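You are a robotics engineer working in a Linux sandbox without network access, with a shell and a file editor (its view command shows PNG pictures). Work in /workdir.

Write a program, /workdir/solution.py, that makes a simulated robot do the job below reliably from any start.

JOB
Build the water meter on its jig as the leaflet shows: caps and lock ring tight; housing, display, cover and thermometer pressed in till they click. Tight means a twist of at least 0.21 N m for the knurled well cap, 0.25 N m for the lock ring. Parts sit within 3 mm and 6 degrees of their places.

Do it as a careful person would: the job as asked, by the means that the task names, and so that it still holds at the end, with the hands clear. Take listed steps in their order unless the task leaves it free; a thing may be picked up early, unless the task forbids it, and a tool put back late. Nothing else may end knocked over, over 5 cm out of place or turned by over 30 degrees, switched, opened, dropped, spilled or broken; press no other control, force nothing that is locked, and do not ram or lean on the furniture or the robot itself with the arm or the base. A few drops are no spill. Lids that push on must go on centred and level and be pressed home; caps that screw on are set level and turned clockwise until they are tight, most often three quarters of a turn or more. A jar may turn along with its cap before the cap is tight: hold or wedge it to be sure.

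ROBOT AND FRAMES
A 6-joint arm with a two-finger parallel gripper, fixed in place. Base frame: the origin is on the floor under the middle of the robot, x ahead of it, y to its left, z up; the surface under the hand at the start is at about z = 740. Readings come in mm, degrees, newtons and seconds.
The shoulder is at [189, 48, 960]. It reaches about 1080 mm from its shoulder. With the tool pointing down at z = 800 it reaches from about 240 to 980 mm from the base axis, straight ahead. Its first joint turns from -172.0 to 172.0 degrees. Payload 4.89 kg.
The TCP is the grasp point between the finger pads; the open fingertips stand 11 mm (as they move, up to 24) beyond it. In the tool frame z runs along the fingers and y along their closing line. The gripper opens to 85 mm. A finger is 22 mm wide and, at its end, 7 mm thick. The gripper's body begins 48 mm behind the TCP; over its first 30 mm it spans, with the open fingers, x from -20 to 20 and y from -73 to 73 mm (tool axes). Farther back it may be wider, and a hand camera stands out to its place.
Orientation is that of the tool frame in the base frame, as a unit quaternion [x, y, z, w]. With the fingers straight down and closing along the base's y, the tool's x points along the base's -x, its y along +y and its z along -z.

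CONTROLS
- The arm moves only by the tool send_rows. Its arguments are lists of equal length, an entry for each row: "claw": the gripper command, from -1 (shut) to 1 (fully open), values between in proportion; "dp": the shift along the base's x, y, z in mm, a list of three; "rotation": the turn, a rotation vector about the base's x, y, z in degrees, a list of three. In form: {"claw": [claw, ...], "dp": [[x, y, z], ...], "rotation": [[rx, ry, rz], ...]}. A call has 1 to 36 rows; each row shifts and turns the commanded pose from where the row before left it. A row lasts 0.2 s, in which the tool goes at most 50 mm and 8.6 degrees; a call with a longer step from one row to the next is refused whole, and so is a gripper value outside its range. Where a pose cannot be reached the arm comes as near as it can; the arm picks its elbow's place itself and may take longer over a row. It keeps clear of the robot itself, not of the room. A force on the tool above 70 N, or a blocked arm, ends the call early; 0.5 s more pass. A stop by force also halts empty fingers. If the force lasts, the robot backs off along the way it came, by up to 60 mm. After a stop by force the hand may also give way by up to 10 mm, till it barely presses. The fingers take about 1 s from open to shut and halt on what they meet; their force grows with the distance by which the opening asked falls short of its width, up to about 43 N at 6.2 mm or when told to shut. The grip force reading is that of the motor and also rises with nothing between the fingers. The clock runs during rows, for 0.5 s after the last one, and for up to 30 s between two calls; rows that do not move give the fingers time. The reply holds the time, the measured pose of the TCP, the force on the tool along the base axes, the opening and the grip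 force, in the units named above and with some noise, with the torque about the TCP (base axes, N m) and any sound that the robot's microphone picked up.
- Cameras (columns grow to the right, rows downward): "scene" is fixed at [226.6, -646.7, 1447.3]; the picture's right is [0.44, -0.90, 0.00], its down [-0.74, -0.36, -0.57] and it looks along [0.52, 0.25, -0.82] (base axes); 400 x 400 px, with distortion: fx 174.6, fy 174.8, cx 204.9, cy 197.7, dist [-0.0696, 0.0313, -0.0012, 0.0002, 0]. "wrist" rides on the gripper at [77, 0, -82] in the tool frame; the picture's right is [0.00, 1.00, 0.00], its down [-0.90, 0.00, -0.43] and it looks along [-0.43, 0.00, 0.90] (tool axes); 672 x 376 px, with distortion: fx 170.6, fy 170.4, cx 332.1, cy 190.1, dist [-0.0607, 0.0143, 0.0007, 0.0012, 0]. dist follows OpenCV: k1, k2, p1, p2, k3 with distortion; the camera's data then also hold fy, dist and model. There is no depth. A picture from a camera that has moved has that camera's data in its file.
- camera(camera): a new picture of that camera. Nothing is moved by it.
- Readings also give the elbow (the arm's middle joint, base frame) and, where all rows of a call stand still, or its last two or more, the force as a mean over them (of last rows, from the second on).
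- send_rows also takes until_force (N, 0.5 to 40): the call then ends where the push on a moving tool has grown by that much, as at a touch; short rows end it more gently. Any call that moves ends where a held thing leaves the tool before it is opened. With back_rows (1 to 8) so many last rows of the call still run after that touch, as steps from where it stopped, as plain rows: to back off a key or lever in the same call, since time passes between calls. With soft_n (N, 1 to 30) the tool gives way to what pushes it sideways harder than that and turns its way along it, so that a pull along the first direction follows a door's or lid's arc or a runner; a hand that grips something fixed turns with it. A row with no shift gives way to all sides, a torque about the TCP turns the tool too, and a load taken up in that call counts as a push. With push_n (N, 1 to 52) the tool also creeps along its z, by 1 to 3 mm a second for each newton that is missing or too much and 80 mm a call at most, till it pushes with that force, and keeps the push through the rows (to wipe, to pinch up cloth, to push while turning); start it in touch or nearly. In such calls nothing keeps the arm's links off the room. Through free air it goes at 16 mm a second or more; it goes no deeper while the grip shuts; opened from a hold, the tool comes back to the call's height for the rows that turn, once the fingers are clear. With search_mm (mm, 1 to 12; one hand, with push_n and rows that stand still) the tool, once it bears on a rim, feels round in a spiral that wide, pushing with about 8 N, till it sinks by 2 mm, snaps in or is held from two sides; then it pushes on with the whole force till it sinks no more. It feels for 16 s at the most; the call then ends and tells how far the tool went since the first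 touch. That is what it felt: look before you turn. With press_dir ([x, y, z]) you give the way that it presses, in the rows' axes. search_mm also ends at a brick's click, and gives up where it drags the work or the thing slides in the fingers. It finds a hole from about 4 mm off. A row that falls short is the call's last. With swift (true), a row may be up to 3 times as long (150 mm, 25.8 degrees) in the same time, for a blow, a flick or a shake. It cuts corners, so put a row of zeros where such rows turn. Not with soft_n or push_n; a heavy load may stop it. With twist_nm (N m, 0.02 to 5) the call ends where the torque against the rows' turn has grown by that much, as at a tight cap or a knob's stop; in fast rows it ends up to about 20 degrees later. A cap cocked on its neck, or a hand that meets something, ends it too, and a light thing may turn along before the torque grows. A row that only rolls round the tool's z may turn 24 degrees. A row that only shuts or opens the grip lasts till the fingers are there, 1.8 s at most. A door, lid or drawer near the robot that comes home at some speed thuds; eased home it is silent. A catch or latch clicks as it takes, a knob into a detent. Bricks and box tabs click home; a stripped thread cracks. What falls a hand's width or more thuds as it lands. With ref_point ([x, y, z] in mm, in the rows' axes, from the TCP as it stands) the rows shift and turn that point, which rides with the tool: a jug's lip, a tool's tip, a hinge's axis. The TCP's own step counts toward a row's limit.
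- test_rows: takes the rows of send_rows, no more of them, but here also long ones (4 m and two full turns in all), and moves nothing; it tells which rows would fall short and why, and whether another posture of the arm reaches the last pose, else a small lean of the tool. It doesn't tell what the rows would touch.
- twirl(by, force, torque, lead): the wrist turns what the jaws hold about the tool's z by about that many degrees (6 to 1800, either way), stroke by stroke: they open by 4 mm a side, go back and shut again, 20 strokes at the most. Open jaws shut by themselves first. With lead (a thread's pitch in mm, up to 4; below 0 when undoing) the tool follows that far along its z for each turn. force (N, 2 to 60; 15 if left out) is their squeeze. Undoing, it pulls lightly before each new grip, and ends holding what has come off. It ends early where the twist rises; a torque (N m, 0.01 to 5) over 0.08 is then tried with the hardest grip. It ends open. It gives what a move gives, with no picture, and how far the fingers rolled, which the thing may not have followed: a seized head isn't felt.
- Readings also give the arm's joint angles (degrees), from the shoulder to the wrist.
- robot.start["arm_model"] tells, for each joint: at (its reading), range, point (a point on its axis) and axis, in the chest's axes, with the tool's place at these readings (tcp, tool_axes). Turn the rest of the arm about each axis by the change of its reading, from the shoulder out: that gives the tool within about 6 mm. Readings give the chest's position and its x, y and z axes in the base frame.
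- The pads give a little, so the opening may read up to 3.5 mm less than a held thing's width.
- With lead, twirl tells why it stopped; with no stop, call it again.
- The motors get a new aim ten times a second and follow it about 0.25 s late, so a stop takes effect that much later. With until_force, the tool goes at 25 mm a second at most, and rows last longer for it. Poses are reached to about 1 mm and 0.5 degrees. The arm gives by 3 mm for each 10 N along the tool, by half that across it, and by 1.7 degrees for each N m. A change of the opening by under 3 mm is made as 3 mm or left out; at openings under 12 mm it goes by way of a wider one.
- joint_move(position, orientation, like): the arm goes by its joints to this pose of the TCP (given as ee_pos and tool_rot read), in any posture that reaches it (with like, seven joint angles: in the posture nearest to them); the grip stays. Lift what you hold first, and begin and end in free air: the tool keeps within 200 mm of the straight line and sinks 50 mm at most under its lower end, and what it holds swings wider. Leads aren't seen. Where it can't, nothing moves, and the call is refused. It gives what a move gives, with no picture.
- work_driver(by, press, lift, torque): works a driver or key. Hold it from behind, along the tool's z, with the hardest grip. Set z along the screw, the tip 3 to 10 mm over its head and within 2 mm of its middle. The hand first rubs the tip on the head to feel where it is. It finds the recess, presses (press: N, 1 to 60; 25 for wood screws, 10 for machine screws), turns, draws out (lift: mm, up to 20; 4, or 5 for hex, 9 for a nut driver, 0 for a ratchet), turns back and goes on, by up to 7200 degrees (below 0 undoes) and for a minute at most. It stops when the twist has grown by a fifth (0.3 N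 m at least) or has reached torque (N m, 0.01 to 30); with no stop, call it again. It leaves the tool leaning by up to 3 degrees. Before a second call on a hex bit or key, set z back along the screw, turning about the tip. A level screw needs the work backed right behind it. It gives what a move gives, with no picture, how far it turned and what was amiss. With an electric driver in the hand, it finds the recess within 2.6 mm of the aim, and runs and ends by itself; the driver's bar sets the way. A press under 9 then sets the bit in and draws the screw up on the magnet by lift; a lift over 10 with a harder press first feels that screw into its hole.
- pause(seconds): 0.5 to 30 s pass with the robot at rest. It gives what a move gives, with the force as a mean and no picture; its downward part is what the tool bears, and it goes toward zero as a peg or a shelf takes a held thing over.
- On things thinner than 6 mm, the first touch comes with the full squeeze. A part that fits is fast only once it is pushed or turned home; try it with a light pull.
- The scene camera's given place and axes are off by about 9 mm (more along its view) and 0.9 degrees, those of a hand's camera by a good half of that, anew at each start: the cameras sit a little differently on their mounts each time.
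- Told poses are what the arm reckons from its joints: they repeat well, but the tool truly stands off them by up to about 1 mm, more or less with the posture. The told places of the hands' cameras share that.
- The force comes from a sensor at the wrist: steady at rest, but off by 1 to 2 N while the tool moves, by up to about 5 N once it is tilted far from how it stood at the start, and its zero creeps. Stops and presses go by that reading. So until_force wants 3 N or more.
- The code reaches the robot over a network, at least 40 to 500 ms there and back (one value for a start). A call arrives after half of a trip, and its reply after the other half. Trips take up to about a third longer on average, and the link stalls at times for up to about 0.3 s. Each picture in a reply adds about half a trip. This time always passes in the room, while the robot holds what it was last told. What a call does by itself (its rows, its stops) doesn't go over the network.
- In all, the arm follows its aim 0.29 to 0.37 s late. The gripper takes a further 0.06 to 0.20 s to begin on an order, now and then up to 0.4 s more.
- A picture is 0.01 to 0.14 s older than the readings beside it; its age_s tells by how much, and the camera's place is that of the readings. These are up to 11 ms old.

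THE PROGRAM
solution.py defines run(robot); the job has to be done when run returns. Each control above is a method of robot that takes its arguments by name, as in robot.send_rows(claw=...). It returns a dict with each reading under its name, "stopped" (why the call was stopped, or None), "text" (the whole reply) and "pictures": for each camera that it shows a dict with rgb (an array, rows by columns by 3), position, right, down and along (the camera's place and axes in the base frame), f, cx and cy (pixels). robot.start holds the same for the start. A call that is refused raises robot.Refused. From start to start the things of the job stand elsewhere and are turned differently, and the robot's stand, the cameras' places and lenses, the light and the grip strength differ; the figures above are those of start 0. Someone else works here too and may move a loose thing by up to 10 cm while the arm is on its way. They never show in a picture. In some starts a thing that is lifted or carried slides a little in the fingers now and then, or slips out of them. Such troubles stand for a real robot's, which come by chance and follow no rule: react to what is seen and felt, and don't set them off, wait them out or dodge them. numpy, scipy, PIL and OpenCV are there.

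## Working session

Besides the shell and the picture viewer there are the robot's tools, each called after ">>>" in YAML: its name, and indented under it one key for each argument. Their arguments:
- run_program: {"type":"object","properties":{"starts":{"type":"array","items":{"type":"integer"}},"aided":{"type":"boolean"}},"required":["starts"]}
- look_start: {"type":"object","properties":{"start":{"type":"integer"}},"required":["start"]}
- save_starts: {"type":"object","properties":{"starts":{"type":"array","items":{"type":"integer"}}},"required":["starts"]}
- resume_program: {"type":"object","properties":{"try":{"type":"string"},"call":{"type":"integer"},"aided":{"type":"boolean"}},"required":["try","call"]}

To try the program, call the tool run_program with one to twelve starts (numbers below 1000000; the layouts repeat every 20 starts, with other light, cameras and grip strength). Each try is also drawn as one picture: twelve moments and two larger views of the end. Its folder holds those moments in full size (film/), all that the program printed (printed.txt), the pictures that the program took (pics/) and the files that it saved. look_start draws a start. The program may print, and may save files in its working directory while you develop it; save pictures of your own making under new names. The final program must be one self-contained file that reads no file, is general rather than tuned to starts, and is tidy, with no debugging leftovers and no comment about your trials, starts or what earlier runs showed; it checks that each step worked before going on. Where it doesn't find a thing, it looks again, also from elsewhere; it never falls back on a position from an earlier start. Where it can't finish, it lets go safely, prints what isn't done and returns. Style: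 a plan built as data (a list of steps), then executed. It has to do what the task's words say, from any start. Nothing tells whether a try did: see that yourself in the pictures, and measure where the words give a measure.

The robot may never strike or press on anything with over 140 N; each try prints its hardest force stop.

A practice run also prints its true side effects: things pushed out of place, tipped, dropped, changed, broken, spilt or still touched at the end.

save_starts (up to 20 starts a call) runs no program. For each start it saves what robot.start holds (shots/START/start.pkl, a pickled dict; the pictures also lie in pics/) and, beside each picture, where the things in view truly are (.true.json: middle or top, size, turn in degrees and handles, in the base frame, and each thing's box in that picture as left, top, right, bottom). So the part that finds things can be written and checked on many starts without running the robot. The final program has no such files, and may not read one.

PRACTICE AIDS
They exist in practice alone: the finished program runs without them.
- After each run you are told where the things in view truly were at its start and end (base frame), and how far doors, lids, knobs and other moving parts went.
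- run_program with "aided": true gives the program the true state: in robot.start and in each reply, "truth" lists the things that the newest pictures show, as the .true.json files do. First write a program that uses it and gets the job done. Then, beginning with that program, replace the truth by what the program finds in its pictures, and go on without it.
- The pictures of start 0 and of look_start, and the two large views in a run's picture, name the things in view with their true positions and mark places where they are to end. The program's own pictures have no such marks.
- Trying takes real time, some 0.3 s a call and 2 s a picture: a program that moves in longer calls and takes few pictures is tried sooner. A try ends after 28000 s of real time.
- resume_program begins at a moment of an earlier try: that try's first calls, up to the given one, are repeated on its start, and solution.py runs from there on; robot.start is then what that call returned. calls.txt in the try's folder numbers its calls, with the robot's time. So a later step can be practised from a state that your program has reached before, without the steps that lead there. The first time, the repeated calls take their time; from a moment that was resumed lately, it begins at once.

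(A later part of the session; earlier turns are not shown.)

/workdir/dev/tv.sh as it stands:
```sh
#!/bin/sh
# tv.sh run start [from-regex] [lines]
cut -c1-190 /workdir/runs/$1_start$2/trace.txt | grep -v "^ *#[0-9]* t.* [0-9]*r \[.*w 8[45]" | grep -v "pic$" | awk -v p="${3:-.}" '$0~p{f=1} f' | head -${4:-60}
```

>>> run_program:
  starts: [122,126,129,130,137,139,128,133,201,203,211,212]
  aided: true

```text
start 122: the program ran to its end; ended at 958 s after 437 calls; force stops 0; side effects: none; picture: runs/017_start122/film.png
truly, at the start (base frame, mm): non-return cartridge middle [864.0, -102.0, 763.0], turned -38.0 degrees; measuring chamber middle [775.0, -156.0, 763.0], turned -103.0 degrees; impeller middle [812.0, -60.0, 771.0], turned -140.0 degrees; bowl seal middle [800.0, 42.0, 752.0], turned -130.0 degrees; sealing bell middle [813.0, -224.0, 759.0], turned 20.0 degrees; shield ring middle [425.0, -465.0, 750.0], turned -122.0 degrees; lithium cell middle [555.0, -572.0, 753.0], turned -7.0 degrees; lithium cell middle [396.0, -328.0, 753.0], turned -71.0 degrees; meter circuit board middle [334.0, -507.0, 759.0], turned -135.0 degrees; knurled well cap middle [873.0, -12.0, 755.0], turned -139.0 degrees; knurled well cap middle [748.0, -20.0, 755.0], turned 12.0 degrees; lock ring middle [684.0, -96.0, 756.0], turned -130.0 degrees; head housing middle [503.0, -519.0, 763.0], turned -152.0 degrees; display block middle [472.0, -407.0, 752.0], turned -2.0 degrees; head cover middle [423.0, -595.0, 764.0], turned -135.0 degrees; plug-in thermometer middle [364.0, -356.0, 747.0], turned 112.0 degrees
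truly, at the end (base frame, mm): knurled well cap middle [708.0, -296.0, 796.0], turned -148.0 degrees; knurled well cap middle [629.0, -375.0, 796.0], turned -114.0 degrees; lock ring middle [669.0, -336.0, 806.0], turned -137.0 degrees; head housing middle [669.0, -336.0, 839.0], turned -135.0 degrees; display block middle [669.0, -336.0, 862.0], turned -135.0 degrees; head cover middle [669.0, -336.0, 856.0], turned -135.0 degrees; plug-in thermometer middle [611.0, -393.0, 803.0], turned 162.0 degrees; meter body jig middle [669.0, -336.0, 771.0], turned -135.0 degrees; wet parts tray middle [806.0, -81.0, 745.0], turned -130.0 degrees; head parts tray middle [430.0, -496.0, 748.0], turned -135.0 degrees
The water meter is built.

start 126: the program ran to its end; ended at 865 s after 398 calls; force stops 0; side effects: none; picture: runs/017_start126/film.png
truly, at the start (base frame, mm): mesh strainer middle [925.0, 15.0, 763.0], turned 149.0 degrees; non-return cartridge middle [805.0, -43.0, 763.0], turned 129.0 degrees; measuring chamber middle [739.0, -57.0, 763.0], turned -128.0 degrees; impeller middle [761.0, 11.0, 771.0], turned -40.0 degrees; drive magnet middle [366.0, -337.0, 748.0], turned 137.0 degrees; bowl seal middle [785.0, 137.0, 752.0], turned -128.0 degrees; sealing bell middle [717.0, 79.0, 759.0], turned 80.0 degrees; shield ring middle [504.0, -351.0, 750.0], turned 45.0 degrees; lithium cell middle [469.0, -240.0, 753.0], turned -97.0 degrees; meter circuit board middle [299.0, -421.0, 759.0], turned -133.0 degrees; knurled well cap middle [843.0, 68.0, 755.0], turned -27.0 degrees; knurled well cap middle [906.0, 58.0, 755.0], turned -92.0 degrees; lock ring middle [673.0, -5.0, 756.0], turned -128.0 degrees; head housing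 middle [448.0, -421.0, 763.0], turned -8.0 degrees; display block middle [346.0, -380.0, 752.0], turned -53.0 degrees; head cover middle [391.0, -505.0, 764.0], turned -133.0 degrees
truly, at the end (base frame, mm): knurled well cap middle [673.0, -190.0, 796.0], turned -37.0 degrees; knurled well cap middle [593.0, -269.0, 796.0], turned -91.0 degrees; lock ring middle [633.0, -230.0, 806.0], turned -135.0 degrees; head housing middle [633.0, -230.0, 839.0], turned 45.0 degrees; display block middle [633.0, -230.0, 862.0], turned -135.0 degrees; head cover middle [633.0, -230.0, 856.0], turned -135.0 degrees; plug-in thermometer middle [576.0, -287.0, 803.0], turned -105.0 degrees; meter body jig middle [633.0, -230.0, 771.0], turned -135.0 degrees; wet parts tray middle [795.0, 14.0, 745.0], turned -128.0 degrees; head parts tray middle [394.0, -406.0, 748.0], turned -133.0 degrees
head housing: it slipped out of the fingers
The water meter is built.

start 129: the program did not end by itself; ended at 41 s after 29 calls; force stops 0; side effects: none; picture: runs/017_start129/film.png
truly, at the start (base frame, mm): non-return cartridge middle [769.0, -66.0, 759.0], turned -72.0 degrees; measuring chamber middle [855.0, -241.0, 763.0], turned 123.0 degrees; impeller middle [942.0, -242.0, 771.0], turned -143.0 degrees; drive magnet middle [429.0, -500.0, 748.0], turned 97.0 degrees; bowl seal middle [914.0, -27.0, 752.0], turned -132.0 degrees; sealing bell middle [864.0, -124.0, 759.0], turned 142.0 degrees; shield ring middle [527.0, -512.0, 750.0], turned 12.0 degrees; lithium cell middle [456.0, -472.0, 757.0], turned 102.0 degrees; lithium cell middle [376.0, -474.0, 757.0], turned -94.0 degrees; meter circuit board middle [368.0, -594.0, 759.0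], turned -124.0 degrees; knurled well cap middle [980.0, -106.0, 755.0], turned 74.0 degrees; knurled well cap middle [1041.0, -156.0, 755.0], turned -170.0 degrees; lock ring middle [793.0, -161.0, 756.0], turned -132.0 degrees; head housing middle [522.0, -588.0, 763.0], turned -124.0 degrees; display block middle [510.0, -353.0, 748.0], turned 108.0 degrees; head cover middle [472.0, -663.0, 764.0], turned -124.0 degrees
truly, at the end (base frame, mm): mesh strainer middle [945.0, -140.0, 763.0], turned 42.0 degrees; non-return cartridge middle [769.0, -66.0, 759.0], turned -72.0 degrees; measuring chamber middle [855.0, -241.0, 763.0], turned 123.0 degrees; impeller middle [942.0, -242.0, 771.0], turned -143.0 degrees; drive magnet middle [429.0, -500.0, 748.0], turned 97.0 degrees; bowl seal middle [914.0, -27.0, 752.0], turned -132.0 degrees; sealing bell middle [864.0, -124.0, 759.0], turned 142.0 degrees; shield ring middle [527.0, -512.0, 750.0], turned 12.0 degrees; lithium cell middle [456.0, -472.0, 757.0], turned 102.0 degrees; lithium cell middle [376.0, -474.0, 757.0], turned -94.0 degrees; meter circuit board middle [368.0, -594.0, 759.0], turned -124.0 degrees; knurled well cap middle [980.0, -106.0, 755.0], turned 74.0 degrees; knurled well cap middle [1041.0, -156.0, 755.0], turned -170.0 degrees; lock ring middle [793.0, -161.0, 756.0], turned -132.0 degrees; head housing middle [522.0, -588.0, 763.0], turned -124.0 degrees; display block middle [510.0, -353.0, 748.0], turned 108.0 degrees

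start 130: the program ran to its end; ended at 837 s after 391 calls; force stops 0; side effects: none; picture: runs/017_start130/film.png
truly, at the start (base frame, mm): mesh strainer middle [738.0, -187.0, 763.0], turned -178.0 degrees; non-return cartridge middle [715.0, -279.0, 759.0], turned 142.0 degrees; measuring chamber middle [656.0, -167.0, 763.0], turned 150.0 degrees; impeller middle [627.0, -107.0, 771.0], turned 112.0 degrees; drive magnet middle [422.0, -354.0, 744.0], turned 76.0 degrees; bowl seal middle [734.0, 37.0, 752.0], turned -139.0 degrees; sealing bell middle [712.0, -72.0, 759.0], turned -156.0 degrees; shield ring middle [446.0, -450.0, 750.0], turned 97.0 degrees; lithium cell middle [273.0, -423.0, 757.0], turned -144.0 degrees; lithium cell middle [375.0, -401.0, 757.0], turned -38.0 degrees; meter circuit board middle [229.0, -490.0, 759.0], turned -139.0 degrees; knurled well cap middle [616.0, -38.0, 755.0], turned 145.0 degrees; knurled well cap middle [765.0, -130.0, 755.0], turned -155.0 degrees; lock ring middle [835.0, -80.0, 756.0], turned 35.0 degrees; head housing middle [380.0, -524.0, 763.0], turned -139.0 degrees; display block middle [373.0, -283.0, 748.0], turned 9.0 degrees
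truly, at the end (base frame, mm): knurled well cap middle [601.0, -261.0, 796.0], turned 150.0 degrees; knurled well cap middle [522.0, -340.0, 796.0], turned 80.0 degrees; lock ring middle [561.0, -300.0, 806.0], turned 29.0 degrees; head housing middle [561.0, -300.0, 839.0], turned -135.0 degrees; display block middle [561.0, -301.0, 862.0], turned -135.0 degrees; head cover middle [561.0, -300.0, 856.0], turned -135.0 degrees; plug-in thermometer middle [504.0, -358.0, 803.0], turned 167.0 degrees; meter body jig middle [561.0, -300.0, 771.0], turned -135.0 degrees; wet parts tray middle [722.0, -86.0, 745.0], turned -139.0 degrees; head parts tray middle [325.0, -485.0, 748.0], turned -139.0 degrees
The water meter is built.

start 137: the program ran to its end; ended at 1441 s after 723 calls; force stops 0; side effects: none; picture: runs/017_start137/film.png
truly, at the start (base frame, mm): measuring chamber middle [660.0, -149.0, 763.0], turned 154.0 degrees; impeller middle [636.0, 89.0, 771.0], turned -124.0 degrees; drive magnet middle [502.0, -411.0, 744.0], turned -39.0 degrees; bowl seal middle [704.0, 111.0, 752.0], turned -140.0 degrees; sealing bell middle [765.0, 55.0, 759.0], turned 40.0 degrees; shield ring middle [414.0, -438.0, 750.0], turned -134.0 degrees; lithium cell middle [280.0, -292.0, 757.0], turned 7.0 degrees; lithium cell middle [301.0, -322.0, 757.0], turned -95.0 degrees; meter circuit board middle [188.0, -445.0, 759.0], turned -132.0 degrees; knurled well cap middle [831.0, -85.0, 751.0], turned 176.0 degrees; knurled well cap middle [762.0, -94.0, 755.0], turned -50.0 degrees; lock ring middle [559.0, -16.0, 756.0], turned 135.0 degrees; head housing middle [319.0, -464.0, 763.0], turned 64.0 degrees; display block middle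 [236.0, -333.0, 752.0], turned 118.0 degrees; head cover middle [282.0, -552.0, 764.0], turned -117.0 degrees; plug-in thermometer middle [280.0, -262.0, 753.0], turned -143.0 degrees
truly, at the end (base frame, mm): lithium cell middle [507.0, -246.0, 837.0], turned 35.0 degrees; meter circuit board middle [527.0, -265.0, 857.0], turned 45.0 degrees; knurled well cap middle [487.0, -304.0, 796.0], turned 77.0 degrees; knurled well cap middle [566.0, -225.0, 796.0], turned -48.0 degrees; lock ring middle [527.0, -265.0, 806.0], turned 127.0 degrees; head housing middle [527.0, -265.0, 839.0], turned 45.0 degrees; display block middle [527.0, -265.0, 862.0], turned -135.0 degrees; head cover middle [282.0, -552.0, 764.0], turned -117.0 degrees; plug-in thermometer middle [405.0, -173.0, 759.0], turned 20.0 degrees; meter body jig middle [527.0, -265.0, 771.0], turned -135.0 degrees; head parts tray middle [283.0, -430.0, 748.0], turned -132.0 degrees; wet parts tray middle [689.0, -11.0, 745.0], turned -140.0 degrees
plug-in thermometer: there is no room to take it
plug-in thermometer: it slipped out of the fingers
plug-in thermometer: it is nowhere in sight
plug-in thermometer: it is nowhere in sight
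plug-in thermometer: it is nowhere in sight
plug-in thermometer: it is nowhere in sight
plug-in thermometer: it is nowhere in sight
Stopped: the plug-in thermometer could not be fitted.
Not done: plug-in thermometer, head cover

start 139: the program ran to its end; ended at 1350 s after 539 calls; force stops 0; side effects: none; picture: runs/017_start139/film.png
truly, at the start (base frame, mm): mesh strainer middle [954.0, -123.0, 763.0], turned -30.0 degrees; non-return cartridge middle [1030.0, -107.0, 763.0], turned 52.0 degrees; measuring chamber middle [944.0, -62.0, 763.0], turned 28.0 degrees; impeller middle [943.0, -172.0, 771.0], turned 161.0 degrees; drive magnet middle [450.0, -346.0, 744.0], turned -92.0 degrees; bowl seal middle [946.0, 81.0, 752.0], turned -137.0 degrees; sealing bell middle [888.0, -13.0, 759.0], turned -127.0 degrees; shield ring middle [604.0, -380.0, 750.0], turned 44.0 degrees; lithium cell middle [552.0, -370.0, 757.0], turned 174.0 degrees; lithium cell middle [579.0, -624.0, 753.0], turned 97.0 degrees; meter circuit board middle [441.0, -472.0, 759.0], turned -135.0 degrees; knurled well cap middle [890.0, -127.0, 755.0], turned 146.0 degrees; knurled well cap middle [1078.0, -47.0, 755.0], turned -84.0 degrees; lock ring middle [813.0, -55.0, 756.0], turned -30.0 degrees; head housing middle [607.0, -504.0, 763.0], turned -21.0 degrees; display block middle [589.0, -300.0, 749.0], turned 154.0 degrees
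truly, at the end (base frame, mm): sealing bell middle [774.0, -300.0, 822.0], turned 174.0 degrees; shield ring middle [775.0, -300.0, 826.0], turned 135.0 degrees; lithium cell middle [794.0, -319.0, 837.0], turned -170.0 degrees; lithium cell middle [579.0, -624.0, 753.0], turned 97.0 degrees; meter circuit board middle [441.0, -472.0, 759.0], turned -135.0 degrees; knurled well cap middle [735.0, -340.0, 796.0], turned 166.0 degrees; knurled well cap middle [814.0, -260.0, 796.0], turned -92.0 degrees; lock ring middle [774.0, -300.0, 806.0], turned -37.0 degrees; head housing middle [774.0, -300.0, 839.0], turned 45.0 degrees; display block middle [589.0, -300.0, 749.0], turned 154.0 degrees; head cover middle [529.0, -560.0, 764.0], turned -135.0 degrees; plug-in thermometer middle [504.0, -495.0, 751.0], turned 57.0 degrees; meter body jig middle [774.0, -300.0, 771.0], turned -135.0 degrees; head parts tray middle [536.0, -461.0, 748.0], turned -135.0 degrees; wet parts tray middle [937.0, -41.0, 745.0], turned -137.0 degrees
drive magnet: there is no room to take it
lithium cell: it is not where it was
lithium cell: it is not where it was
lithium cell: it is not where it was
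lithium cell: it is not where it was
lithium cell: it is not where it was
lithium cell: it is not where it was
lithium cell: it is not where it was
Stopped: the lithium cell could not be fitted.
Not done: lithium cell, meter circuit board, display block, plug-in thermometer, head cover

start 128: the program ran to its end; ended at 1034 s after 464 calls; force stops 0; side effects: none; picture: runs/017_start128/film.png
truly, at the start (base frame, mm): mesh strainer middle [848.0, -278.0, 759.0], turned -45.0 degrees; non-return cartridge middle [691.0, -35.0, 759.0], turned 23.0 degrees; measuring chamber middle [862.0, -182.0, 763.0], turned -80.0 degrees; impeller middle [811.0, -148.0, 771.0], turned -72.0 degrees; drive magnet middle [394.0, -510.0, 748.0], turned 100.0 degrees; bowl seal middle [784.0, -24.0, 752.0], turned -135.0 degrees; sealing bell middle [658.0, -130.0, 759.0], turned 80.0 degrees; shield ring middle [490.0, -550.0, 750.0], turned -140.0 degrees; lithium cell middle [332.0, -393.0, 747.0], turned 39.0 degrees; lithium cell middle [328.0, -521.0, 757.0], turned -65.0 degrees; meter circuit board middle [280.0, -555.0, 759.0], turned -140.0 degrees; knurled well cap middle [742.0, -100.0, 755.0], turned 46.0 degrees; knurled well cap middle [902.0, -143.0, 755.0], turned -135.0 degrees; lock ring middle [721.0, -220.0, 756.0], turned 17.0 degrees; head housing middle [429.0, -594.0, 763.0], turned -140.0 degrees; display block middle [458.0, -419.0, 750.0], turned 28.0 degrees
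truly, at the end (base frame, mm): knurled well cap middle [673.0, -332.0, 796.0], turned 47.0 degrees; knurled well cap middle [593.0, -411.0, 796.0], turned 80.0 degrees; lock ring middle [633.0, -371.0, 806.0], turned 25.0 degrees; head housing middle [633.0, -371.0, 839.0], turned -135.0 degrees; display block middle [632.0, -372.0, 862.0], turned -135.0 degrees; head cover middle [633.0, -371.0, 856.0], turned -135.0 degrees; plug-in thermometer middle [575.0, -428.0, 803.0], turned -90.0 degrees; meter body jig middle [633.0, -371.0, 771.0], turned -135.0 degrees; wet parts tray middle [779.0, -147.0, 745.0], turned -135.0 degrees; head parts tray middle [376.0, -554.0, 748.0], turned -140.0 degrees
lithium cell: it slipped out of the fingers
lithium cell: the fingers did not close on it
The water meter is built.

start 133: the program ran to its end; ended at 1356 s after 426 calls; force stops 0; side effects: none; picture: runs/017_start133/film.png
truly, at the start (base frame, mm): mesh strainer middle [950.0, -180.0, 759.0], turned -115.0 degrees; non-return cartridge middle [912.0, -218.0, 759.0], turned -116.0 degrees; measuring chamber middle [756.0, -142.0, 763.0], turned -51.0 degrees; impeller middle [779.0, -241.0, 771.0], turned -175.0 degrees; drive magnet middle [425.0, -354.0, 748.0], turned 152.0 degrees; bowl seal middle [819.0, 11.0, 752.0], turned -135.0 degrees; sealing bell middle [768.0, -57.0, 759.0], turned 158.0 degrees; shield ring middle [571.0, -506.0, 750.0], turned -102.0 degrees; lithium cell middle [559.0, -412.0, 753.0], turned -66.0 degrees; lithium cell middle [423.0, -446.0, 757.0], turned -50.0 degrees; meter circuit board middle [329.0, -513.0, 759.0], turned -139.0 degrees; knurled well cap middle [875.0, -82.0, 755.0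], turned -43.0 degrees; knurled well cap middle [895.0, -127.0, 755.0], turned -130.0 degrees; lock ring middle [692.0, -116.0, 756.0], turned -135.0 degrees; head housing middle [466.0, -536.0, 763.0], turned -162.0 degrees; display block middle [306.0, -420.0, 750.0], turned 114.0 degrees
truly, at the end (base frame, mm): knurled well cap middle [708.0, -296.0, 796.0], turned -37.0 degrees; knurled well cap middle [628.0, -375.0, 796.0], turned -123.0 degrees; lock ring middle [668.0, -335.0, 806.0], turned -141.0 degrees; head housing middle [668.0, -335.0, 839.0], turned -135.0 degrees; display block middle [669.0, -334.0, 862.0], turned -135.0 degrees; head cover middle [668.0, -335.0, 856.0], turned -135.0 degrees; plug-in thermometer middle [611.0, -392.0, 803.0], turned -147.0 degrees; meter body jig middle [668.0, -335.0, 771.0], turned -135.0 degrees; wet parts tray middle [815.0, -112.0, 745.0], turned -135.0 degrees; head parts tray middle [425.0, -509.0, 748.0], turned -139.0 degrees
lithium cell: it is not where it was
The water meter is built.

start 201: the program ran to its end; ended at 275 s after 104 calls; force stops 0; side effects: none; picture: runs/017_start201/film.png
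truly, at the start (base frame, mm): measuring chamber middle [740.0, -84.0, 763.0], turned -132.0 degrees; impeller middle [813.0, 32.0, 771.0], turned 117.0 degrees; bowl seal middle [799.0, 106.0, 752.0], turned -132.0 degrees; sealing bell middle [739.0, 40.0, 759.0], turned -132.0 degrees; shield ring middle [426.0, -199.0, 746.0], turned 56.0 degrees; lithium cell middle [315.0, -470.0, 757.0], turned 142.0 degrees; lithium cell middle [271.0, -313.0, 753.0], turned -156.0 degrees; meter circuit board middle [299.0, -401.0, 759.0], turned -135.0 degrees; knurled well cap middle [863.0, -21.0, 755.0], turned -58.0 degrees; knurled well cap middle [628.0, 49.0, 751.0], turned 61.0 degrees; lock ring middle [678.0, -27.0, 756.0], turned -132.0 degrees; head housing middle [461.0, -438.0, 763.0], turned -135.0 degrees; display block middle [345.0, -296.0, 752.0], turned -135.0 degrees; head cover middle [387.0, -489.0, 764.0], turned -135.0 degrees; head parts tray middle [395.0, -390.0, 748.0], turned -135.0 degrees
truly, at the end (base frame, mm): mesh strainer middle [528.0, -118.0, 748.0], turned 115.0 degrees; non-return cartridge middle [602.0, -33.0, 759.0], turned -100.0 degrees; measuring chamber middle [740.0, -83.0, 763.0], turned -132.0 degrees; impeller middle [813.0, 32.0, 771.0], turned 117.0 degrees; bowl seal middle [799.0, 106.0, 752.0], turned -132.0 degrees; sealing bell middle [739.0, 40.0, 759.0], turned -132.0 degrees; shield ring middle [426.0, -199.0, 746.0], turned 56.0 degrees; knurled well cap middle [863.0, -21.0, 755.0], turned -58.0 degrees; knurled well cap middle [628.0, 49.0, 751.0], turned 61.0 degrees; lock ring middle [536.0, -161.0, 769.0], turned -49.0 degrees; display block middle [345.0, -296.0, 752.0], turned -135.0 degrees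; head cover middle [387.0, -489.0, 764.0], turned -135.0 degrees; meter body jig middle [633.0, -230.0, 771.0], turned -135.0 degrees; head parts tray middle [395.0, -390.0, 748.0], turned -135.0 degrees; wet parts tray middle [801.0, -17.0, 745.0], turned -132.0 degrees; water meter leaflet middle [721.0, -460.0, 873.0], turned -136.0 degrees
STRAINER (0, 90, 0) 0.29 90 [90]
STRAINER it is not where it was
LOCK_RING (0, 90, 0) 0.03 90 [90]
LOCK_RING it is not where it was
MAGNET no move

start 203: the program crashed; ended at 266 s after 71 calls; force stops 1, the hardest at 70 N; side effects: none; picture: runs/017_start203/film.png
truly, at the start (base frame, mm): non-return cartridge middle [702.0, -156.0, 763.0], turned -170.0 degrees; measuring chamber middle [621.0, -163.0, 763.0], turned -138.0 degrees; impeller middle [688.0, -103.0, 771.0], turned -138.0 degrees; drive magnet middle [265.0, -571.0, 748.0], turned -62.0 degrees; bowl seal middle [700.0, 20.0, 752.0], turned -138.0 degrees; sealing bell middle [632.0, -40.0, 759.0], turned -138.0 degrees; shield ring middle [356.0, -342.0, 746.0], turned 126.0 degrees; lithium cell middle [351.0, -435.0, 757.0], turned -5.0 degrees; lithium cell middle [276.0, -388.0, 757.0], turned 130.0 degrees; meter circuit board middle [199.0, -560.0, 759.0], turned -125.0 degrees; knurled well cap middle [755.0, -24.0, 755.0], turned 28.0 degrees; knurled well cap middle [774.0, -132.0, 755.0], turned 114.0 degrees; lock ring middle [565.0, -100.0, 756.0], turned -138.0 degrees; head housing middle [353.0, -558.0, 763.0], turned -125.0 degrees; display block middle [269.0, -312.0, 748.0], turned -130.0 degrees; head cover middle [302.0, -631.0, 764.0], turned -125.0 degrees
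truly, at the end (base frame, mm): mesh strainer middle [721.0, -226.0, 763.0], turned 91.0 degrees; non-return cartridge middle [702.0, -156.0, 763.0], turned -170.0 degrees; measuring chamber middle [621.0, -163.0, 763.0], turned -138.0 degrees; impeller middle [688.0, -103.0, 771.0], turned -138.0 degrees; drive magnet middle [265.0, -571.0, 748.0], turned -62.0 degrees; bowl seal middle [700.0, 20.0, 752.0], turned -138.0 degrees; sealing bell middle [632.0, -40.0, 759.0], turned -138.0 degrees; shield ring middle [356.0, -342.0, 746.0], turned 126.0 degrees; lithium cell middle [324.0, -422.0, 757.0], turned 130.0 degrees; meter circuit board middle [199.0, -560.0, 759.0], turned -125.0 degrees; knurled well cap middle [755.0, -24.0, 755.0], turned 28.0 degrees; knurled well cap middle [774.0, -132.0, 755.0], turned 114.0 degrees; lock ring middle [565.0, -100.0, 756.0], turned -138.0 degrees; head housing middle [353.0, -558.0, 763.0], turned -125.0 degrees; display block middle [269.0, -312.0, 748.0], turned -130.0 degrees; head cover middle [302.0, -631.0, 764.0], turned -125.0 degrees
Traceback (most recent call last):
  File "/workdir/dev/tr.py", line 100, in run
    F=S.Fitter(spy); st['F']=F; F.take_bearings([s.kind for s in S.PLAN]); extra[start](F,st)
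                                ~~~~~~~~~~~~~~~^^^^^^^^^^^^^^^^^^^^^^^^^^
  File "/workdir/dev/tr.py", line 46, in f
    try: r=g(self,*a,**k)
           ~^^^^^^^^^^^^^
  File "/workdir/dev/S.py", line 1163, in take_bearings
    self.search({*kinds, HOLDER}, views, scene.bench, BENCH_HALF)
    ~~~~~~~~~~~^^^^^^^^^^^^^^^^^^^^^^^^^^^^^^^^^^^^^^^^^^^^^^^^^^
  File "/workdir/dev/tr.py", line 46, in f
    try: r=g(self,*a,**k)
           ~^^^^^^^^^^^^^
  File "/workdir/dev/S.py", line 1177, in search
    close += self.inspect(kind, place, self.look_round(place))
                                       ~~~~~~~~~~~~~~~^^^^^^^
  File "/workdir/dev/tr.py", line 46, in f
    try: r=g(self,*a,**k)
           ~^^^^^^^^^^^^^
  File "/workdir/dev/S.py", line 1139, in look_round
    return [self.look_from(*(spot + turn(Z * yaw) @ (0, -65, 90)), yaw, 30) for yaw in (-70, 0, 70)]
            ~~~~~~~~~~~~~~^^^^^^^^^^^^^^^^^^^^^^^^^^^^^^^^^^^^^^^^^^^^^^^^^
  File "/workdir/dev/S.py", line 1133, in look_from
    self.travel(hand, 85)
    ~~~~~~~~~~~^^^^^^^^^^
  File "/workdir/dev/S.py", line 1117, in travel
    arm.move(*route[1:])
    ~~~~~~~~^^^^^^^^^^^^
  File "/workdir/dev/S.py", line 940, in move
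    raise Trouble(f"the arm was stopped ({self.reading['stopped']})")
S.Trouble: the arm was stopped (stopped in row 15: the force on the tool passed its limit at 70 N (the readings are from after the stop); the commanded pose is now the measured one)

start 211: the program ran to its end; ended at 341 s after 134 calls; force stops 0; side effects: none; picture: runs/017_start211/film.png
truly, at the start (base frame, mm): non-return cartridge middle [719.0, -74.0, 763.0], turned 49.0 degrees; measuring chamber middle [674.0, -38.0, 763.0], turned -134.0 degrees; impeller middle [765.0, 11.0, 771.0], turned -152.0 degrees; drive magnet middle [283.0, -437.0, 748.0], turned -44.0 degrees; bowl seal middle [739.0, 169.0, 752.0], turned -132.0 degrees; sealing bell middle [678.0, 103.0, 759.0], turned -132.0 degrees; shield ring middle [457.0, -307.0, 750.0], turned 170.0 degrees; lithium cell middle [325.0, -255.0, 757.0], turned -107.0 degrees; lithium cell middle [434.0, -482.0, 753.0], turned -66.0 degrees; meter circuit board middle [264.0, -366.0, 759.0], turned -135.0 degrees; knurled well cap middle [782.0, 125.0, 755.0], turned -32.0 degrees; knurled well cap middle [831.0, 57.0, 755.0], turned 16.0 degrees; lock ring middle [617.0, 36.0, 756.0], turned -132.0 degrees; head housing middle [416.0, -390.0, 763.0], turned -135.0 degrees; display block middle [383.0, -167.0, 750.0], turned 73.0 degrees; head cover middle [352.0, -454.0, 764.0], turned -135.0 degrees
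truly, at the end (base frame, mm): mesh strainer middle [883.0, -30.0, 759.0], turned 115.0 degrees; non-return cartridge middle [719.0, -74.0, 763.0], turned 49.0 degrees; measuring chamber middle [674.0, -38.0, 763.0], turned -134.0 degrees; impeller middle [765.0, 11.0, 771.0], turned -152.0 degrees; drive magnet middle [283.0, -437.0, 748.0], turned -44.0 degrees; bowl seal middle [739.0, 169.0, 752.0], turned -132.0 degrees; sealing bell middle [678.0, 103.0, 759.0], turned -132.0 degrees; shield ring middle [457.0, -307.0, 750.0], turned 170.0 degrees; lithium cell middle [325.0, -255.0, 757.0], turned -107.0 degrees; lithium cell middle [434.0, -482.0, 753.0], turned -66.0 degrees; meter circuit board middle [264.0, -366.0, 759.0], turned -135.0 degrees; knurled well cap middle [782.0, 125.0, 755.0], turned -32.0 degrees; knurled well cap middle [548.0, -46.0, 751.0], turned 50.0 degrees; lock ring middle [617.0, 36.0, 756.0], turned -132.0 degrees; head housing middle [405.0, -335.0, 763.0], turned -132.0 degrees; display block middle [499.0, -95.0, 755.0], turned 75.0 degrees
HOUSING it is not where it was
DISPLAY (90, 0, 0) 0.36 90 [90]
DISPLAY no move
CAP (0, 90, 0) 0.52 90 [0, 90]
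CAP (180, 0, 0) 0.57 180 [0, 180]

start 212: the program ran to its end; ended at 314 s after 113 calls; force stops 0; side effects: none; picture: runs/017_start212/film.png
truly, at the start (base frame, mm): mesh strainer middle [738.0, -68.0, 763.0], turned -158.0 degrees; non-return cartridge middle [728.0, -333.0, 759.0], turned 8.0 degrees; measuring chamber middle [649.0, -191.0, 763.0], turned -124.0 degrees; impeller middle [713.0, -178.0, 771.0], turned 138.0 degrees; drive magnet middle [243.0, -411.0, 744.0], turned 54.0 degrees; bowl seal middle [725.0, 8.0, 752.0], turned -140.0 degrees; sealing bell middle [656.0, -50.0, 759.0], turned -140.0 degrees; shield ring middle [319.0, -516.0, 750.0], turned 175.0 degrees; lithium cell middle [413.0, -401.0, 753.0], turned -48.0 degrees; lithium cell middle [377.0, -377.0, 753.0], turned 69.0 degrees; meter circuit board middle [221.0, -558.0, 759.0], turned -136.0 degrees; knurled well cap middle [741.0, -213.0, 755.0], turned 37.0 degrees; knurled well cap middle [807.0, -137.0, 755.0], turned -15.0 degrees; lock ring middle [587.0, -107.0, 756.0], turned -140.0 degrees; head housing middle [373.0, -585.0, 763.0], turned -136.0 degrees; display block middle [344.0, -325.0, 748.0], turned -83.0 degrees
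truly, at the end (base frame, mm): mesh strainer middle [738.0, -68.0, 763.0], turned -158.0 degrees; non-return cartridge middle [728.0, -333.0, 759.0], turned 8.0 degrees; measuring chamber middle [649.0, -191.0, 763.0], turned -124.0 degrees; impeller middle [713.0, -178.0, 771.0], turned 138.0 degrees; bowl seal middle [725.0, 8.0, 752.0], turned -140.0 degrees; sealing bell middle [656.0, -50.0, 759.0], turned -140.0 degrees; shield ring middle [319.0, -516.0, 750.0], turned 175.0 degrees; lithium cell middle [482.0, -193.0, 747.0], turned 114.0 degrees; meter circuit board middle [221.0, -558.0, 759.0], turned -136.0 degrees; knurled well cap middle [741.0, -213.0, 755.0], turned 37.0 degrees; knurled well cap middle [807.0, -137.0, 755.0], turned -15.0 degrees; lock ring middle [587.0, -107.0, 756.0], turned -140.0 degrees; head housing middle [424.0, -563.0, 763.0], turned -134.0 degrees; display block middle [344.0, -325.0, 748.0], turned -83.0 degrees; head cover middle [464.0, -270.0, 760.0], turned 76.0 degrees; plug-in thermometer middle [262.0, -490.0, 751.0], turned -160.0 degrees
COVER (0, 90, 0) 0.34 90 [90]
COVER (180, 0, 0) 0.25 180 [180]
CELL (0, 90, 0) 0.31 90 [90]
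CELL no move
BOARD no move
```

```bash
cd /workdir/dev; tail -5 ../runs/017_start129/trace.txt | cut -c1-150; cat ../runs/017_start129/printed.txt | head; free -m | head -2; echo; grep -v "pic$" ../runs/017_start203/trace.txt | awk '/search/{f=1} f' | cut -c1-210 | head -48
```

```text
 #26 t38.5 5r [-349.8 -103.   122.6] F [-0.6 -0.8  0.2] Tz 0.02 w 85.1 q 32 
 #27 pic
 #28 t41.1 8r [-149.7 -103.1  123. ] F [ 0.1 -0.4 -1. ] Tz 0.0 w 85.1 q 18 
 #29 pic
 search
               total        used        free      shared  buff/cache   available
Mem:            3984         322        3712          13         146        3662

 search
  assign>0.50 strainer:0.56 cartridge:0.55 cap:0.63 cap:0.60 chamber:0.73 impeller:0.53 seal:0.57 bell:0.60 ring:0.61 board:0.53 block:0.72 cover:0.52
  look_round
   #30 t44.0 20r [393.1  -2.8  80.3] F [ 2.  -1.2 -0.5] Tz -0.15 w 85.2 q 33 
   #32 t51.3 15r [353.2  24.9  77.5] F [ 0.2 -1.3 -0.5] Tz 0.07 w 85.2 q -39 
   #34 t58.0 15r [312.5  -3.7  77.2] F [-1.  -0.7 -0.5] Tz 0.01 w 85.2 q -118 
  assign>0.40 magnet:0.48
      <drive magnet 0.48 [352.1 -18.6   4. ] y0 t0.0>
      <drive magnet 0.36 [352.3 -18.9   3.9] y0 t4.1>
      <drive magnet 0.31 [353.9  15.3  13.1] y100 t106.8>
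  assign>0.22
      <drive magnet 0.48 [352.1 -18.6   4. ] y0 t0.0>
      <drive magnet 0.36 [352.3 -18.9   3.9] y0 t4.1>
      <drive magnet 0.31 [353.9  15.3  13.1] y100 t106.8>
  look_round
   #36 t95.0 26r [319.7  49.4  80.4] F [ 1.7 -1.4 -1. ] Tz -0.15 w 85.2 q 42 
   #38 t101.0 15r [279.4  77.8  80.5] F [ 0.2 -0.4  0.1] Tz 0.01 w 85.2 q -30 
   #40 t107.2 15r [238.7  49.1  80.3] F [-1.5  0.3  0.3] Tz -0.09 w 85.2 q -109 
  assign>0.40 housing:0.41
      <head housing 0.41 [279.4  34.9   4. ] y10 t0.0>
      <head housing 0.15 [291.1  26.9   4. ] y100 t0.0>
      <head housing 0.13 [276.7  50.3   4. ] y10 t0.0>
  assign>0.22
      <head housing 0.41 [279.4  34.9   4. ] y10 t0.0>
      <head housing 0.15 [291.1  26.9   4. ] y100 t0.0>
      <head housing 0.13 [276.7  50.3   4. ] y10 t0.0>
  look_round
   #42 t140.8 26r [235.6 -39.6  78.5] F [ 1.3 -1.7 -0.1] Tz -0.12 w 85.2 q 47 
   #44 t146.9 15r [194.7 -10.4  77.2] F [ 0.6  0.1 -0.8] Tz 0.0 w 85.2 q -27 
   #46 t153.6 15r [153.6 -39.5  77.2] F [-1.1 -0.7 -0.7] Tz 0.0 w 85.2 q -107 
  assign>0.40 cell:0.46
      <lithium cell 0.46 [194.4 -53.8   4. ] y-0 t0.0>
      <lithium cell 0.37 [194.4 -52.5   3.8] y-0 t3.2>
      <lithium cell 0.23 [194.5 -53.8  27.9] y-0 t176.6>
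  look_round
   #48 t166.1 26r [ 254.6 -125.8   78.5] F [ 1.4 -0.4 -0.9] Tz -0.07 w 85.2 q 40 
   #50 t172.2 15r [215.5 -98.5  77.5] F [ 1.1 -0.4 -0.1] Tz -0.01 w 85.2 q -37 
   #52 t178.5 15r [ 174.8 -124.7   77.5] F [-1.2  0.1  0.2] Tz -0.04 w 85.2 q -117 
  assign>0.40 cell:0.45
      <lithium cell 0.46 [194.4 -53.8   4. ] y-0 t0.0>
      <lithium cell 0.45 [ 214.9 -140.6    4. ] y-0 t0.0>
      <lithium cell 0.37 [ 214.6 -139.6    4.1] y-0 t3.2>
  assign>0.22
      <lithium cell 0.46 [194.4 -53.8   4. ] y-0 t0.0>
      <lithium cell 0.45 [ 214.9 -140.6    4. ] y-0 t0.0>
      <lithium cell 0.37 [ 214.6 -139.6    4.1] y-0 t3.2>
  look_round
   #54 t196.9 26r [ 396.  -186.5   78.3] F [ 2.1 -1.  -0.7] Tz -0.16 w 85.2 q 18 
```

View /workdir/runs/017_start203/film.png

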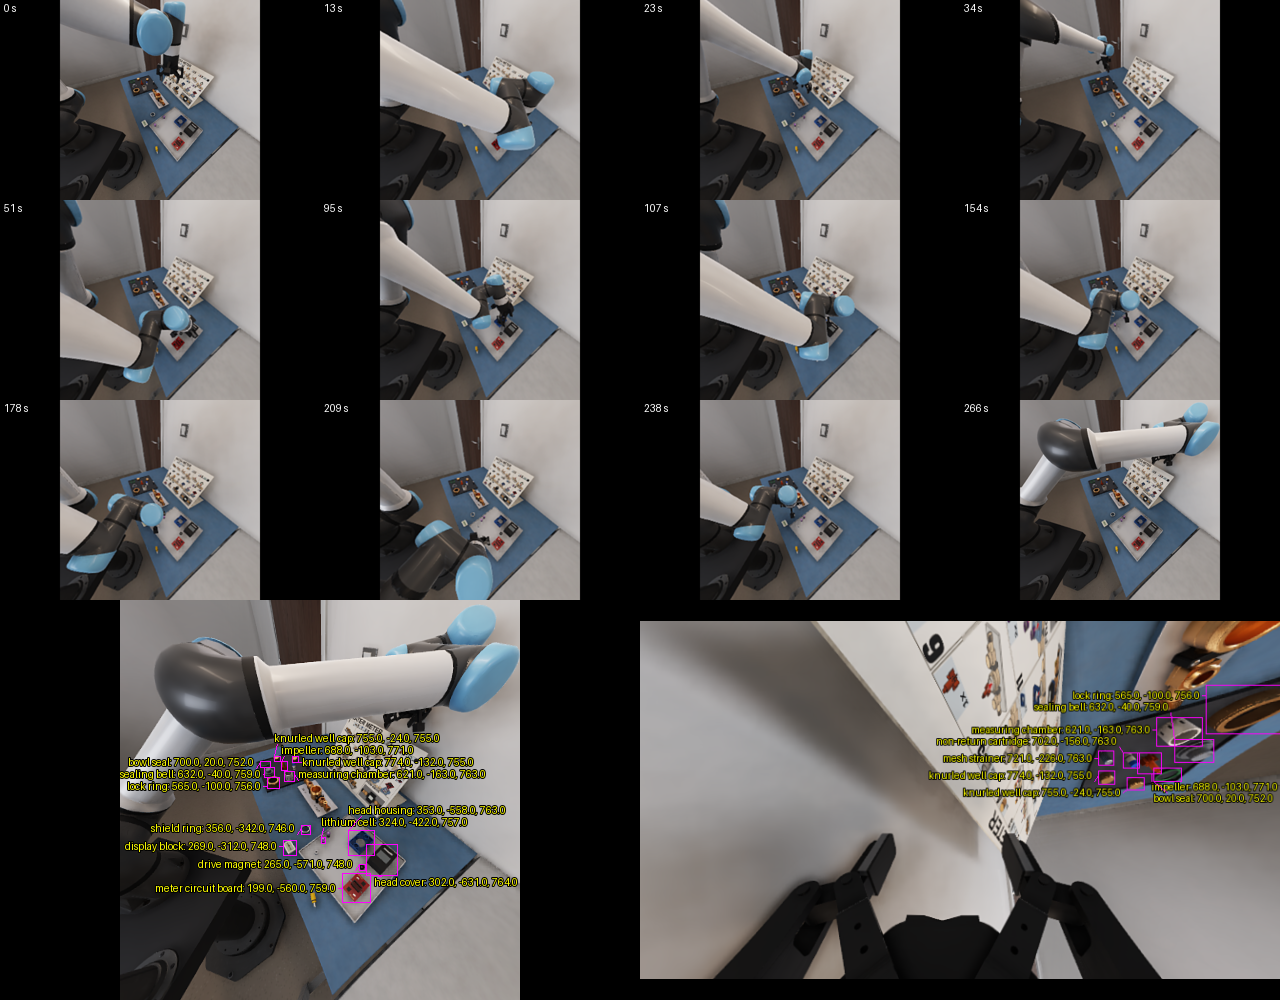

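```bash
cd /workdir/dev; grep -v "pic$" ../runs/017_start203/trace.txt | tail -22 | cut -c1-150; grep "TRUE\|thermo" ../runs/017_start203/trace.txt | head -3; echo; ./tv.sh 017 137 "== plug" 60 | grep -v "^ *<\|assign>0.22" | cut -c1-160 | head -44
```

```text
   #56 t203.1 15r [ 355.4 -157.8   77.2] F [ 0.  -0.7 -0.5] Tz 0.07 w 85.2 q -59 
   #58 t209.2 15r [ 314.7 -186.3   76.6] F [-0.8  0.1 -0.2] Tz -0.04 w 85.2 q -135 
  assign>0.40 thermometer:0.46
      <plug-in thermometer 0.46 [ 373.  -206.5    7.8] y-16 t91.4>
      <plug-in thermometer 0.24 [ 319.1 -190.8    6.3] y-17 t88.2>
  assign>0.22
      <plug-in thermometer 0.46 [ 373.  -206.5    7.8] y-16 t91.4>
      <plug-in thermometer 0.24 [ 319.1 -190.8    6.3] y-17 t88.2>
  look_round
   #60 t224.8 26r [ 165.7 -102.1   78.2] F [ 1.6 -0.7 -0.5] Tz -0.11 w 85.2 q 53 
   #62 t231.0 15r [125.3 -73.3  77.4] F [ 0.1 -0.6 -0.4] Tz 0.05 w 85.2 q -23 
   #64 t238.3 15r [  85.4 -100.9   77.6] F [-1.4 -1.  -0.6] Tz 0.02 w 85.2 q -104 
  assign>0.40
      <shield ring 0.33 [ 125.6 -116.     0. ] y-0 t0.0>
      <shield ring 0.08 [ 142.4 -123.    17.2] y-10 t94.9>
      <shield ring 0.07 [ 129.9 -119.3   16.3] y-8 t86.3>
  look_round
   #66 t246.7 2r [  85.5 -101.2   86. ] F [-1.   0.  -1.2] Tz -0.05 w 85.2 q -104 
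   #67 t253.7 27r [141.5 319.  294.7] F [ 0.7 -0.6 -1.2] Tz -0.04 w 85.2 q 62 
   #69 t259.8 15r [109.8 377.7 272.3] F [-46.5  33.9   4.5] Tz -1.27 w 84.4 q -6 
   #71 t265.9 15r [ 65.3 329.5 297.7] F [-4.2  6.6 -0.1] Tz -0.17 w 84.8 q -78 STOP row 15: the force on the tool passed its limit at 7
   !! the arm was stopped (stopped in row 15: the force on the tool passed its limit at 70 N (the readings are from after the stop); the commanded pos
  assign>0.40 thermometer:0.46
      <plug-in thermometer 0.46 [ 373.  -206.5    7.8] y-16 t91.4>
      <plug-in thermometer 0.24 [ 319.1 -190.8    6.3] y-17 t88.2>

== plug-in thermometer real 2698
  !! there is no room to take it
 look_round
  #362 pic TRUE [ 172.4 -176.5][ 4. 22.] y-7 t96
  #364 pic TRUE [ 172.4 -176.5][ 4. 22.] y-7 t96
  #366 pic TRUE [ 172.4 -176.5][ 4. 22.] y-7 t96
 sight_in_seat -> <plug-in thermometer 0.01 [80.5 -0.5 42.8] y0 t0.6>
 assign>0.40
 search
  assign>0.50
  look_round
   #368 pic TRUE [ 172.4 -176.5][ 4. 22.] y-7 t96
   #370 pic TRUE [ 172.4 -176.5][ 4. 22.] y-7 t96
   #372 pic TRUE [ 172.4 -176.5][ 4. 22.] y-7 t96
  assign>0.40
 plan -> c24.3 g19.5 w14 [lean15 yaw-97 +10]->[lean0 yaw70 +14] False
 pick
  #374 t841.6 27r [ 190.6 -165.6   90.6] F [0.4 1.8 1.3] Tz 0.08 w 23.4 q 73 
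  #375 t842.8 2r [ 190.7 -165.3   64.3] F [-0.1  1.4  2.1] Tz 0.05 w 23.4 q 74 
  #376 pic TRUE [ 172.4 -176.5][ 4. 22.] y-7 t96
  hover <plug-in thermometer 0.31 [ 207.5 -181.7   11.8] y-7 t93.2> moved [-0.3  0.6  0. ]
  #377 t844.2 2r [ 190.2 -169.6   49.2] F [0.  1.3 1.8] Tz 0.05 w 23.4 q 74 
  #378 t845.9 5r until_force=5 [ 189.9 -172.7   33.5] F [0.1 1.8 1.9] Tz 0.07 w 23.4 q 74 
  #379 t848.3 3r [ 189.9 -172.7   33.6] F [0.  1.5 1.9] Tz 0.05 w 14.0 q 74 
 park
  lower
   #380 t849.8 3r [ 190.3 -173.2   92.5] F [-0.1  1.6  1.2] Tz 0.04 w 14.0 q 74 
   #381 t855.7 25r [  -1.8 -140.4   93. ] F [-0.4  1.2  0.9] Tz 0.01 w 9.1 q -68 STOP row 25: the held thing left the tool; the commanded
   !! it slipped out of the fingers
 look_round
  #383 pic TRUE [  21.1 -151.1][ 0. 37.] y155 t180
  #385 pic TRUE [  21.1 -151.1][ 0. 37.] y155 t180
  #387 pic TRUE [  21.1 -151.1][ 0. 37.] y155 t180
 sight_in_seat -> <plug-in thermometer 0.00 [81.2  0.  44.5] y0 t0.0>
 assign>0.40
 search
  assign>0.50
 search_bench
  #390 pic TRUE [  21.1 -151.1][ 0. 37.] y155 t180
  #392 pic TRUE [  21.1 -151.1][ 0. 37.] y155 t180
  #394 pic TRUE [  21.1 -151.1][ 0. 37.] y155 t180
  #396 pic TRUE [  21.1 -151.1][ 0. 37.] y155 t180
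  #399 pic TRUE [  21.1 -151.1][ 0. 37.] y155 t180
  #401 pic TRUE [  21.1 -151.1][ 0. 37.] y155 t180
```

```bash
cd /workdir/dev; ./tv.sh 017 139 "== drive" 8; ./tv.sh 017 139 "== lithium" 200 | awk '/== lithium/{c++} c>=2' | grep -v "pic TRUE" | head -24 | cut -c1-170; ./tv.sh 017 133 "== lithium" 200 | grep -B4 -A1 "not where" | cut -c1-170; python st2.py 17 hover click search again | grep -A4 "housing\|cell\|board\|display\|thermo\|cover" | cut -c1-150
```

```text
== drive magnet real 1848
  !! there is no room to take it
 look_round
  #245 pic TRUE [ 261.6 -196.8][0. 9.] y43 t0
 sight_in_seat -> <drive magnet 0.00 [ 0.  -0.  84.4] y0 t0.0>
 assign>0.40
     <drive magnet 0.25 [366.  76.   9.] y91 t81.2>
     <drive magnet 0.25 [365.7  85.    9.5] y92 t99.0>
== lithium cell real 3232
 plan -> c0.0 g0.0 w14.3 [lean0 yaw-15 +14]->[lean0 yaw16 +14] True
 pick
  #433 t1085.1 14r [367.9  92.2  85.5] F [-0.6 -0.4 -0.6] Tz 0.01 w 28.1 q 0 
  #434 t1086.6 2r [367.2  91.1  66.1] F [-0.8 -1.1 -0.5] Tz 0.02 w 28.1 q 0 
  hover <lithium cell 0.20 [367.2  91.3  -0. ] y0 t0.0> moved [-0.5  0.1 -0. ]
  !! it is not where it was
 look_round
  #436 t1088.8 2r [367.1  91.1  87.1] F [-1.1 -1.8 -0.9] Tz 0.03 w 28.1 q 0 
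 sight_in_seat -> <lithium cell 0.00 [ -0.  -27.2  84.2] y0 t0.0>
 assign>0.40
     <lithium cell 0.31 [367.   91.6  -0. ] y-0 t0.0>
     <lithium cell 0.11 [367.   91.7  24. ] y-0 t178.3>
     <lithium cell 0.06 [362.3  93.5  24.9] y-0 t176.4>
 search
  assign>0.50
      <lithium cell 0.31 [366.9  91.6  -0. ] y0 t0.0>
      <lithium cell 0.02 [379.8  87.1  -0. ] y0 t0.0>
      <lithium cell 0.02 [367.6  79.   -0. ] y0 t0.0>
  look_round
  assign>0.40
      <lithium cell 0.33 [366.8  91.7  -0. ] y0 t0.0>
      <lithium cell 0.08 [371.2  93.   25. ] y-0 t175.2>
      <lithium cell 0.03 [381.7 111.1   7.4] y44 t90.7>
  #293 t957.5 12r [251.3 -95.3  86. ] F [-0.2 -0.1  0.6] Tz 0.0 w 28.4 q -4 
  #294 t959.6 2r [251.7 -95.   69.7] F [-0.5 -0.4  1. ] Tz 0.02 w 28.4 q -4 
  #295 pic TRUE [131.3 -22.4][ 0. 25.] y69 t0 [329.3 -42.1][ 4. 29.] y84 t0
  hover <lithium cell 0.01 [250.8 -92.5   4. ] y0 t0.0> moved [ 2.8 -1.5  0. ]
  !! it is not where it was
 look_round
head housing
    hover .42 .38 .40 .50 .51 .47 .51
    click 28.8 25.4 28 33.7 22 34.7 33
lithium cell
    hover .38 .30 .44 .42 .44 .40 .51 .54 .01 .37 .49 .42 .52 .20
    search 122 133
meter circuit board
    hover .49 .54 .47 .57 .55 .56
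display block
    hover .66 .66 .62 .63 .72 .58
    click 29.3 27.9 27.8 21.5 28.6 28.8
plug-in thermometer
    hover .53 .49 .51 .55 .49 .31
    click 22.6 29 13.5 23.8
head cover
    hover .56 .49 .48 .54 .48
    click 22.6 14.2 13.7 21.6 22.1
    search 133
```

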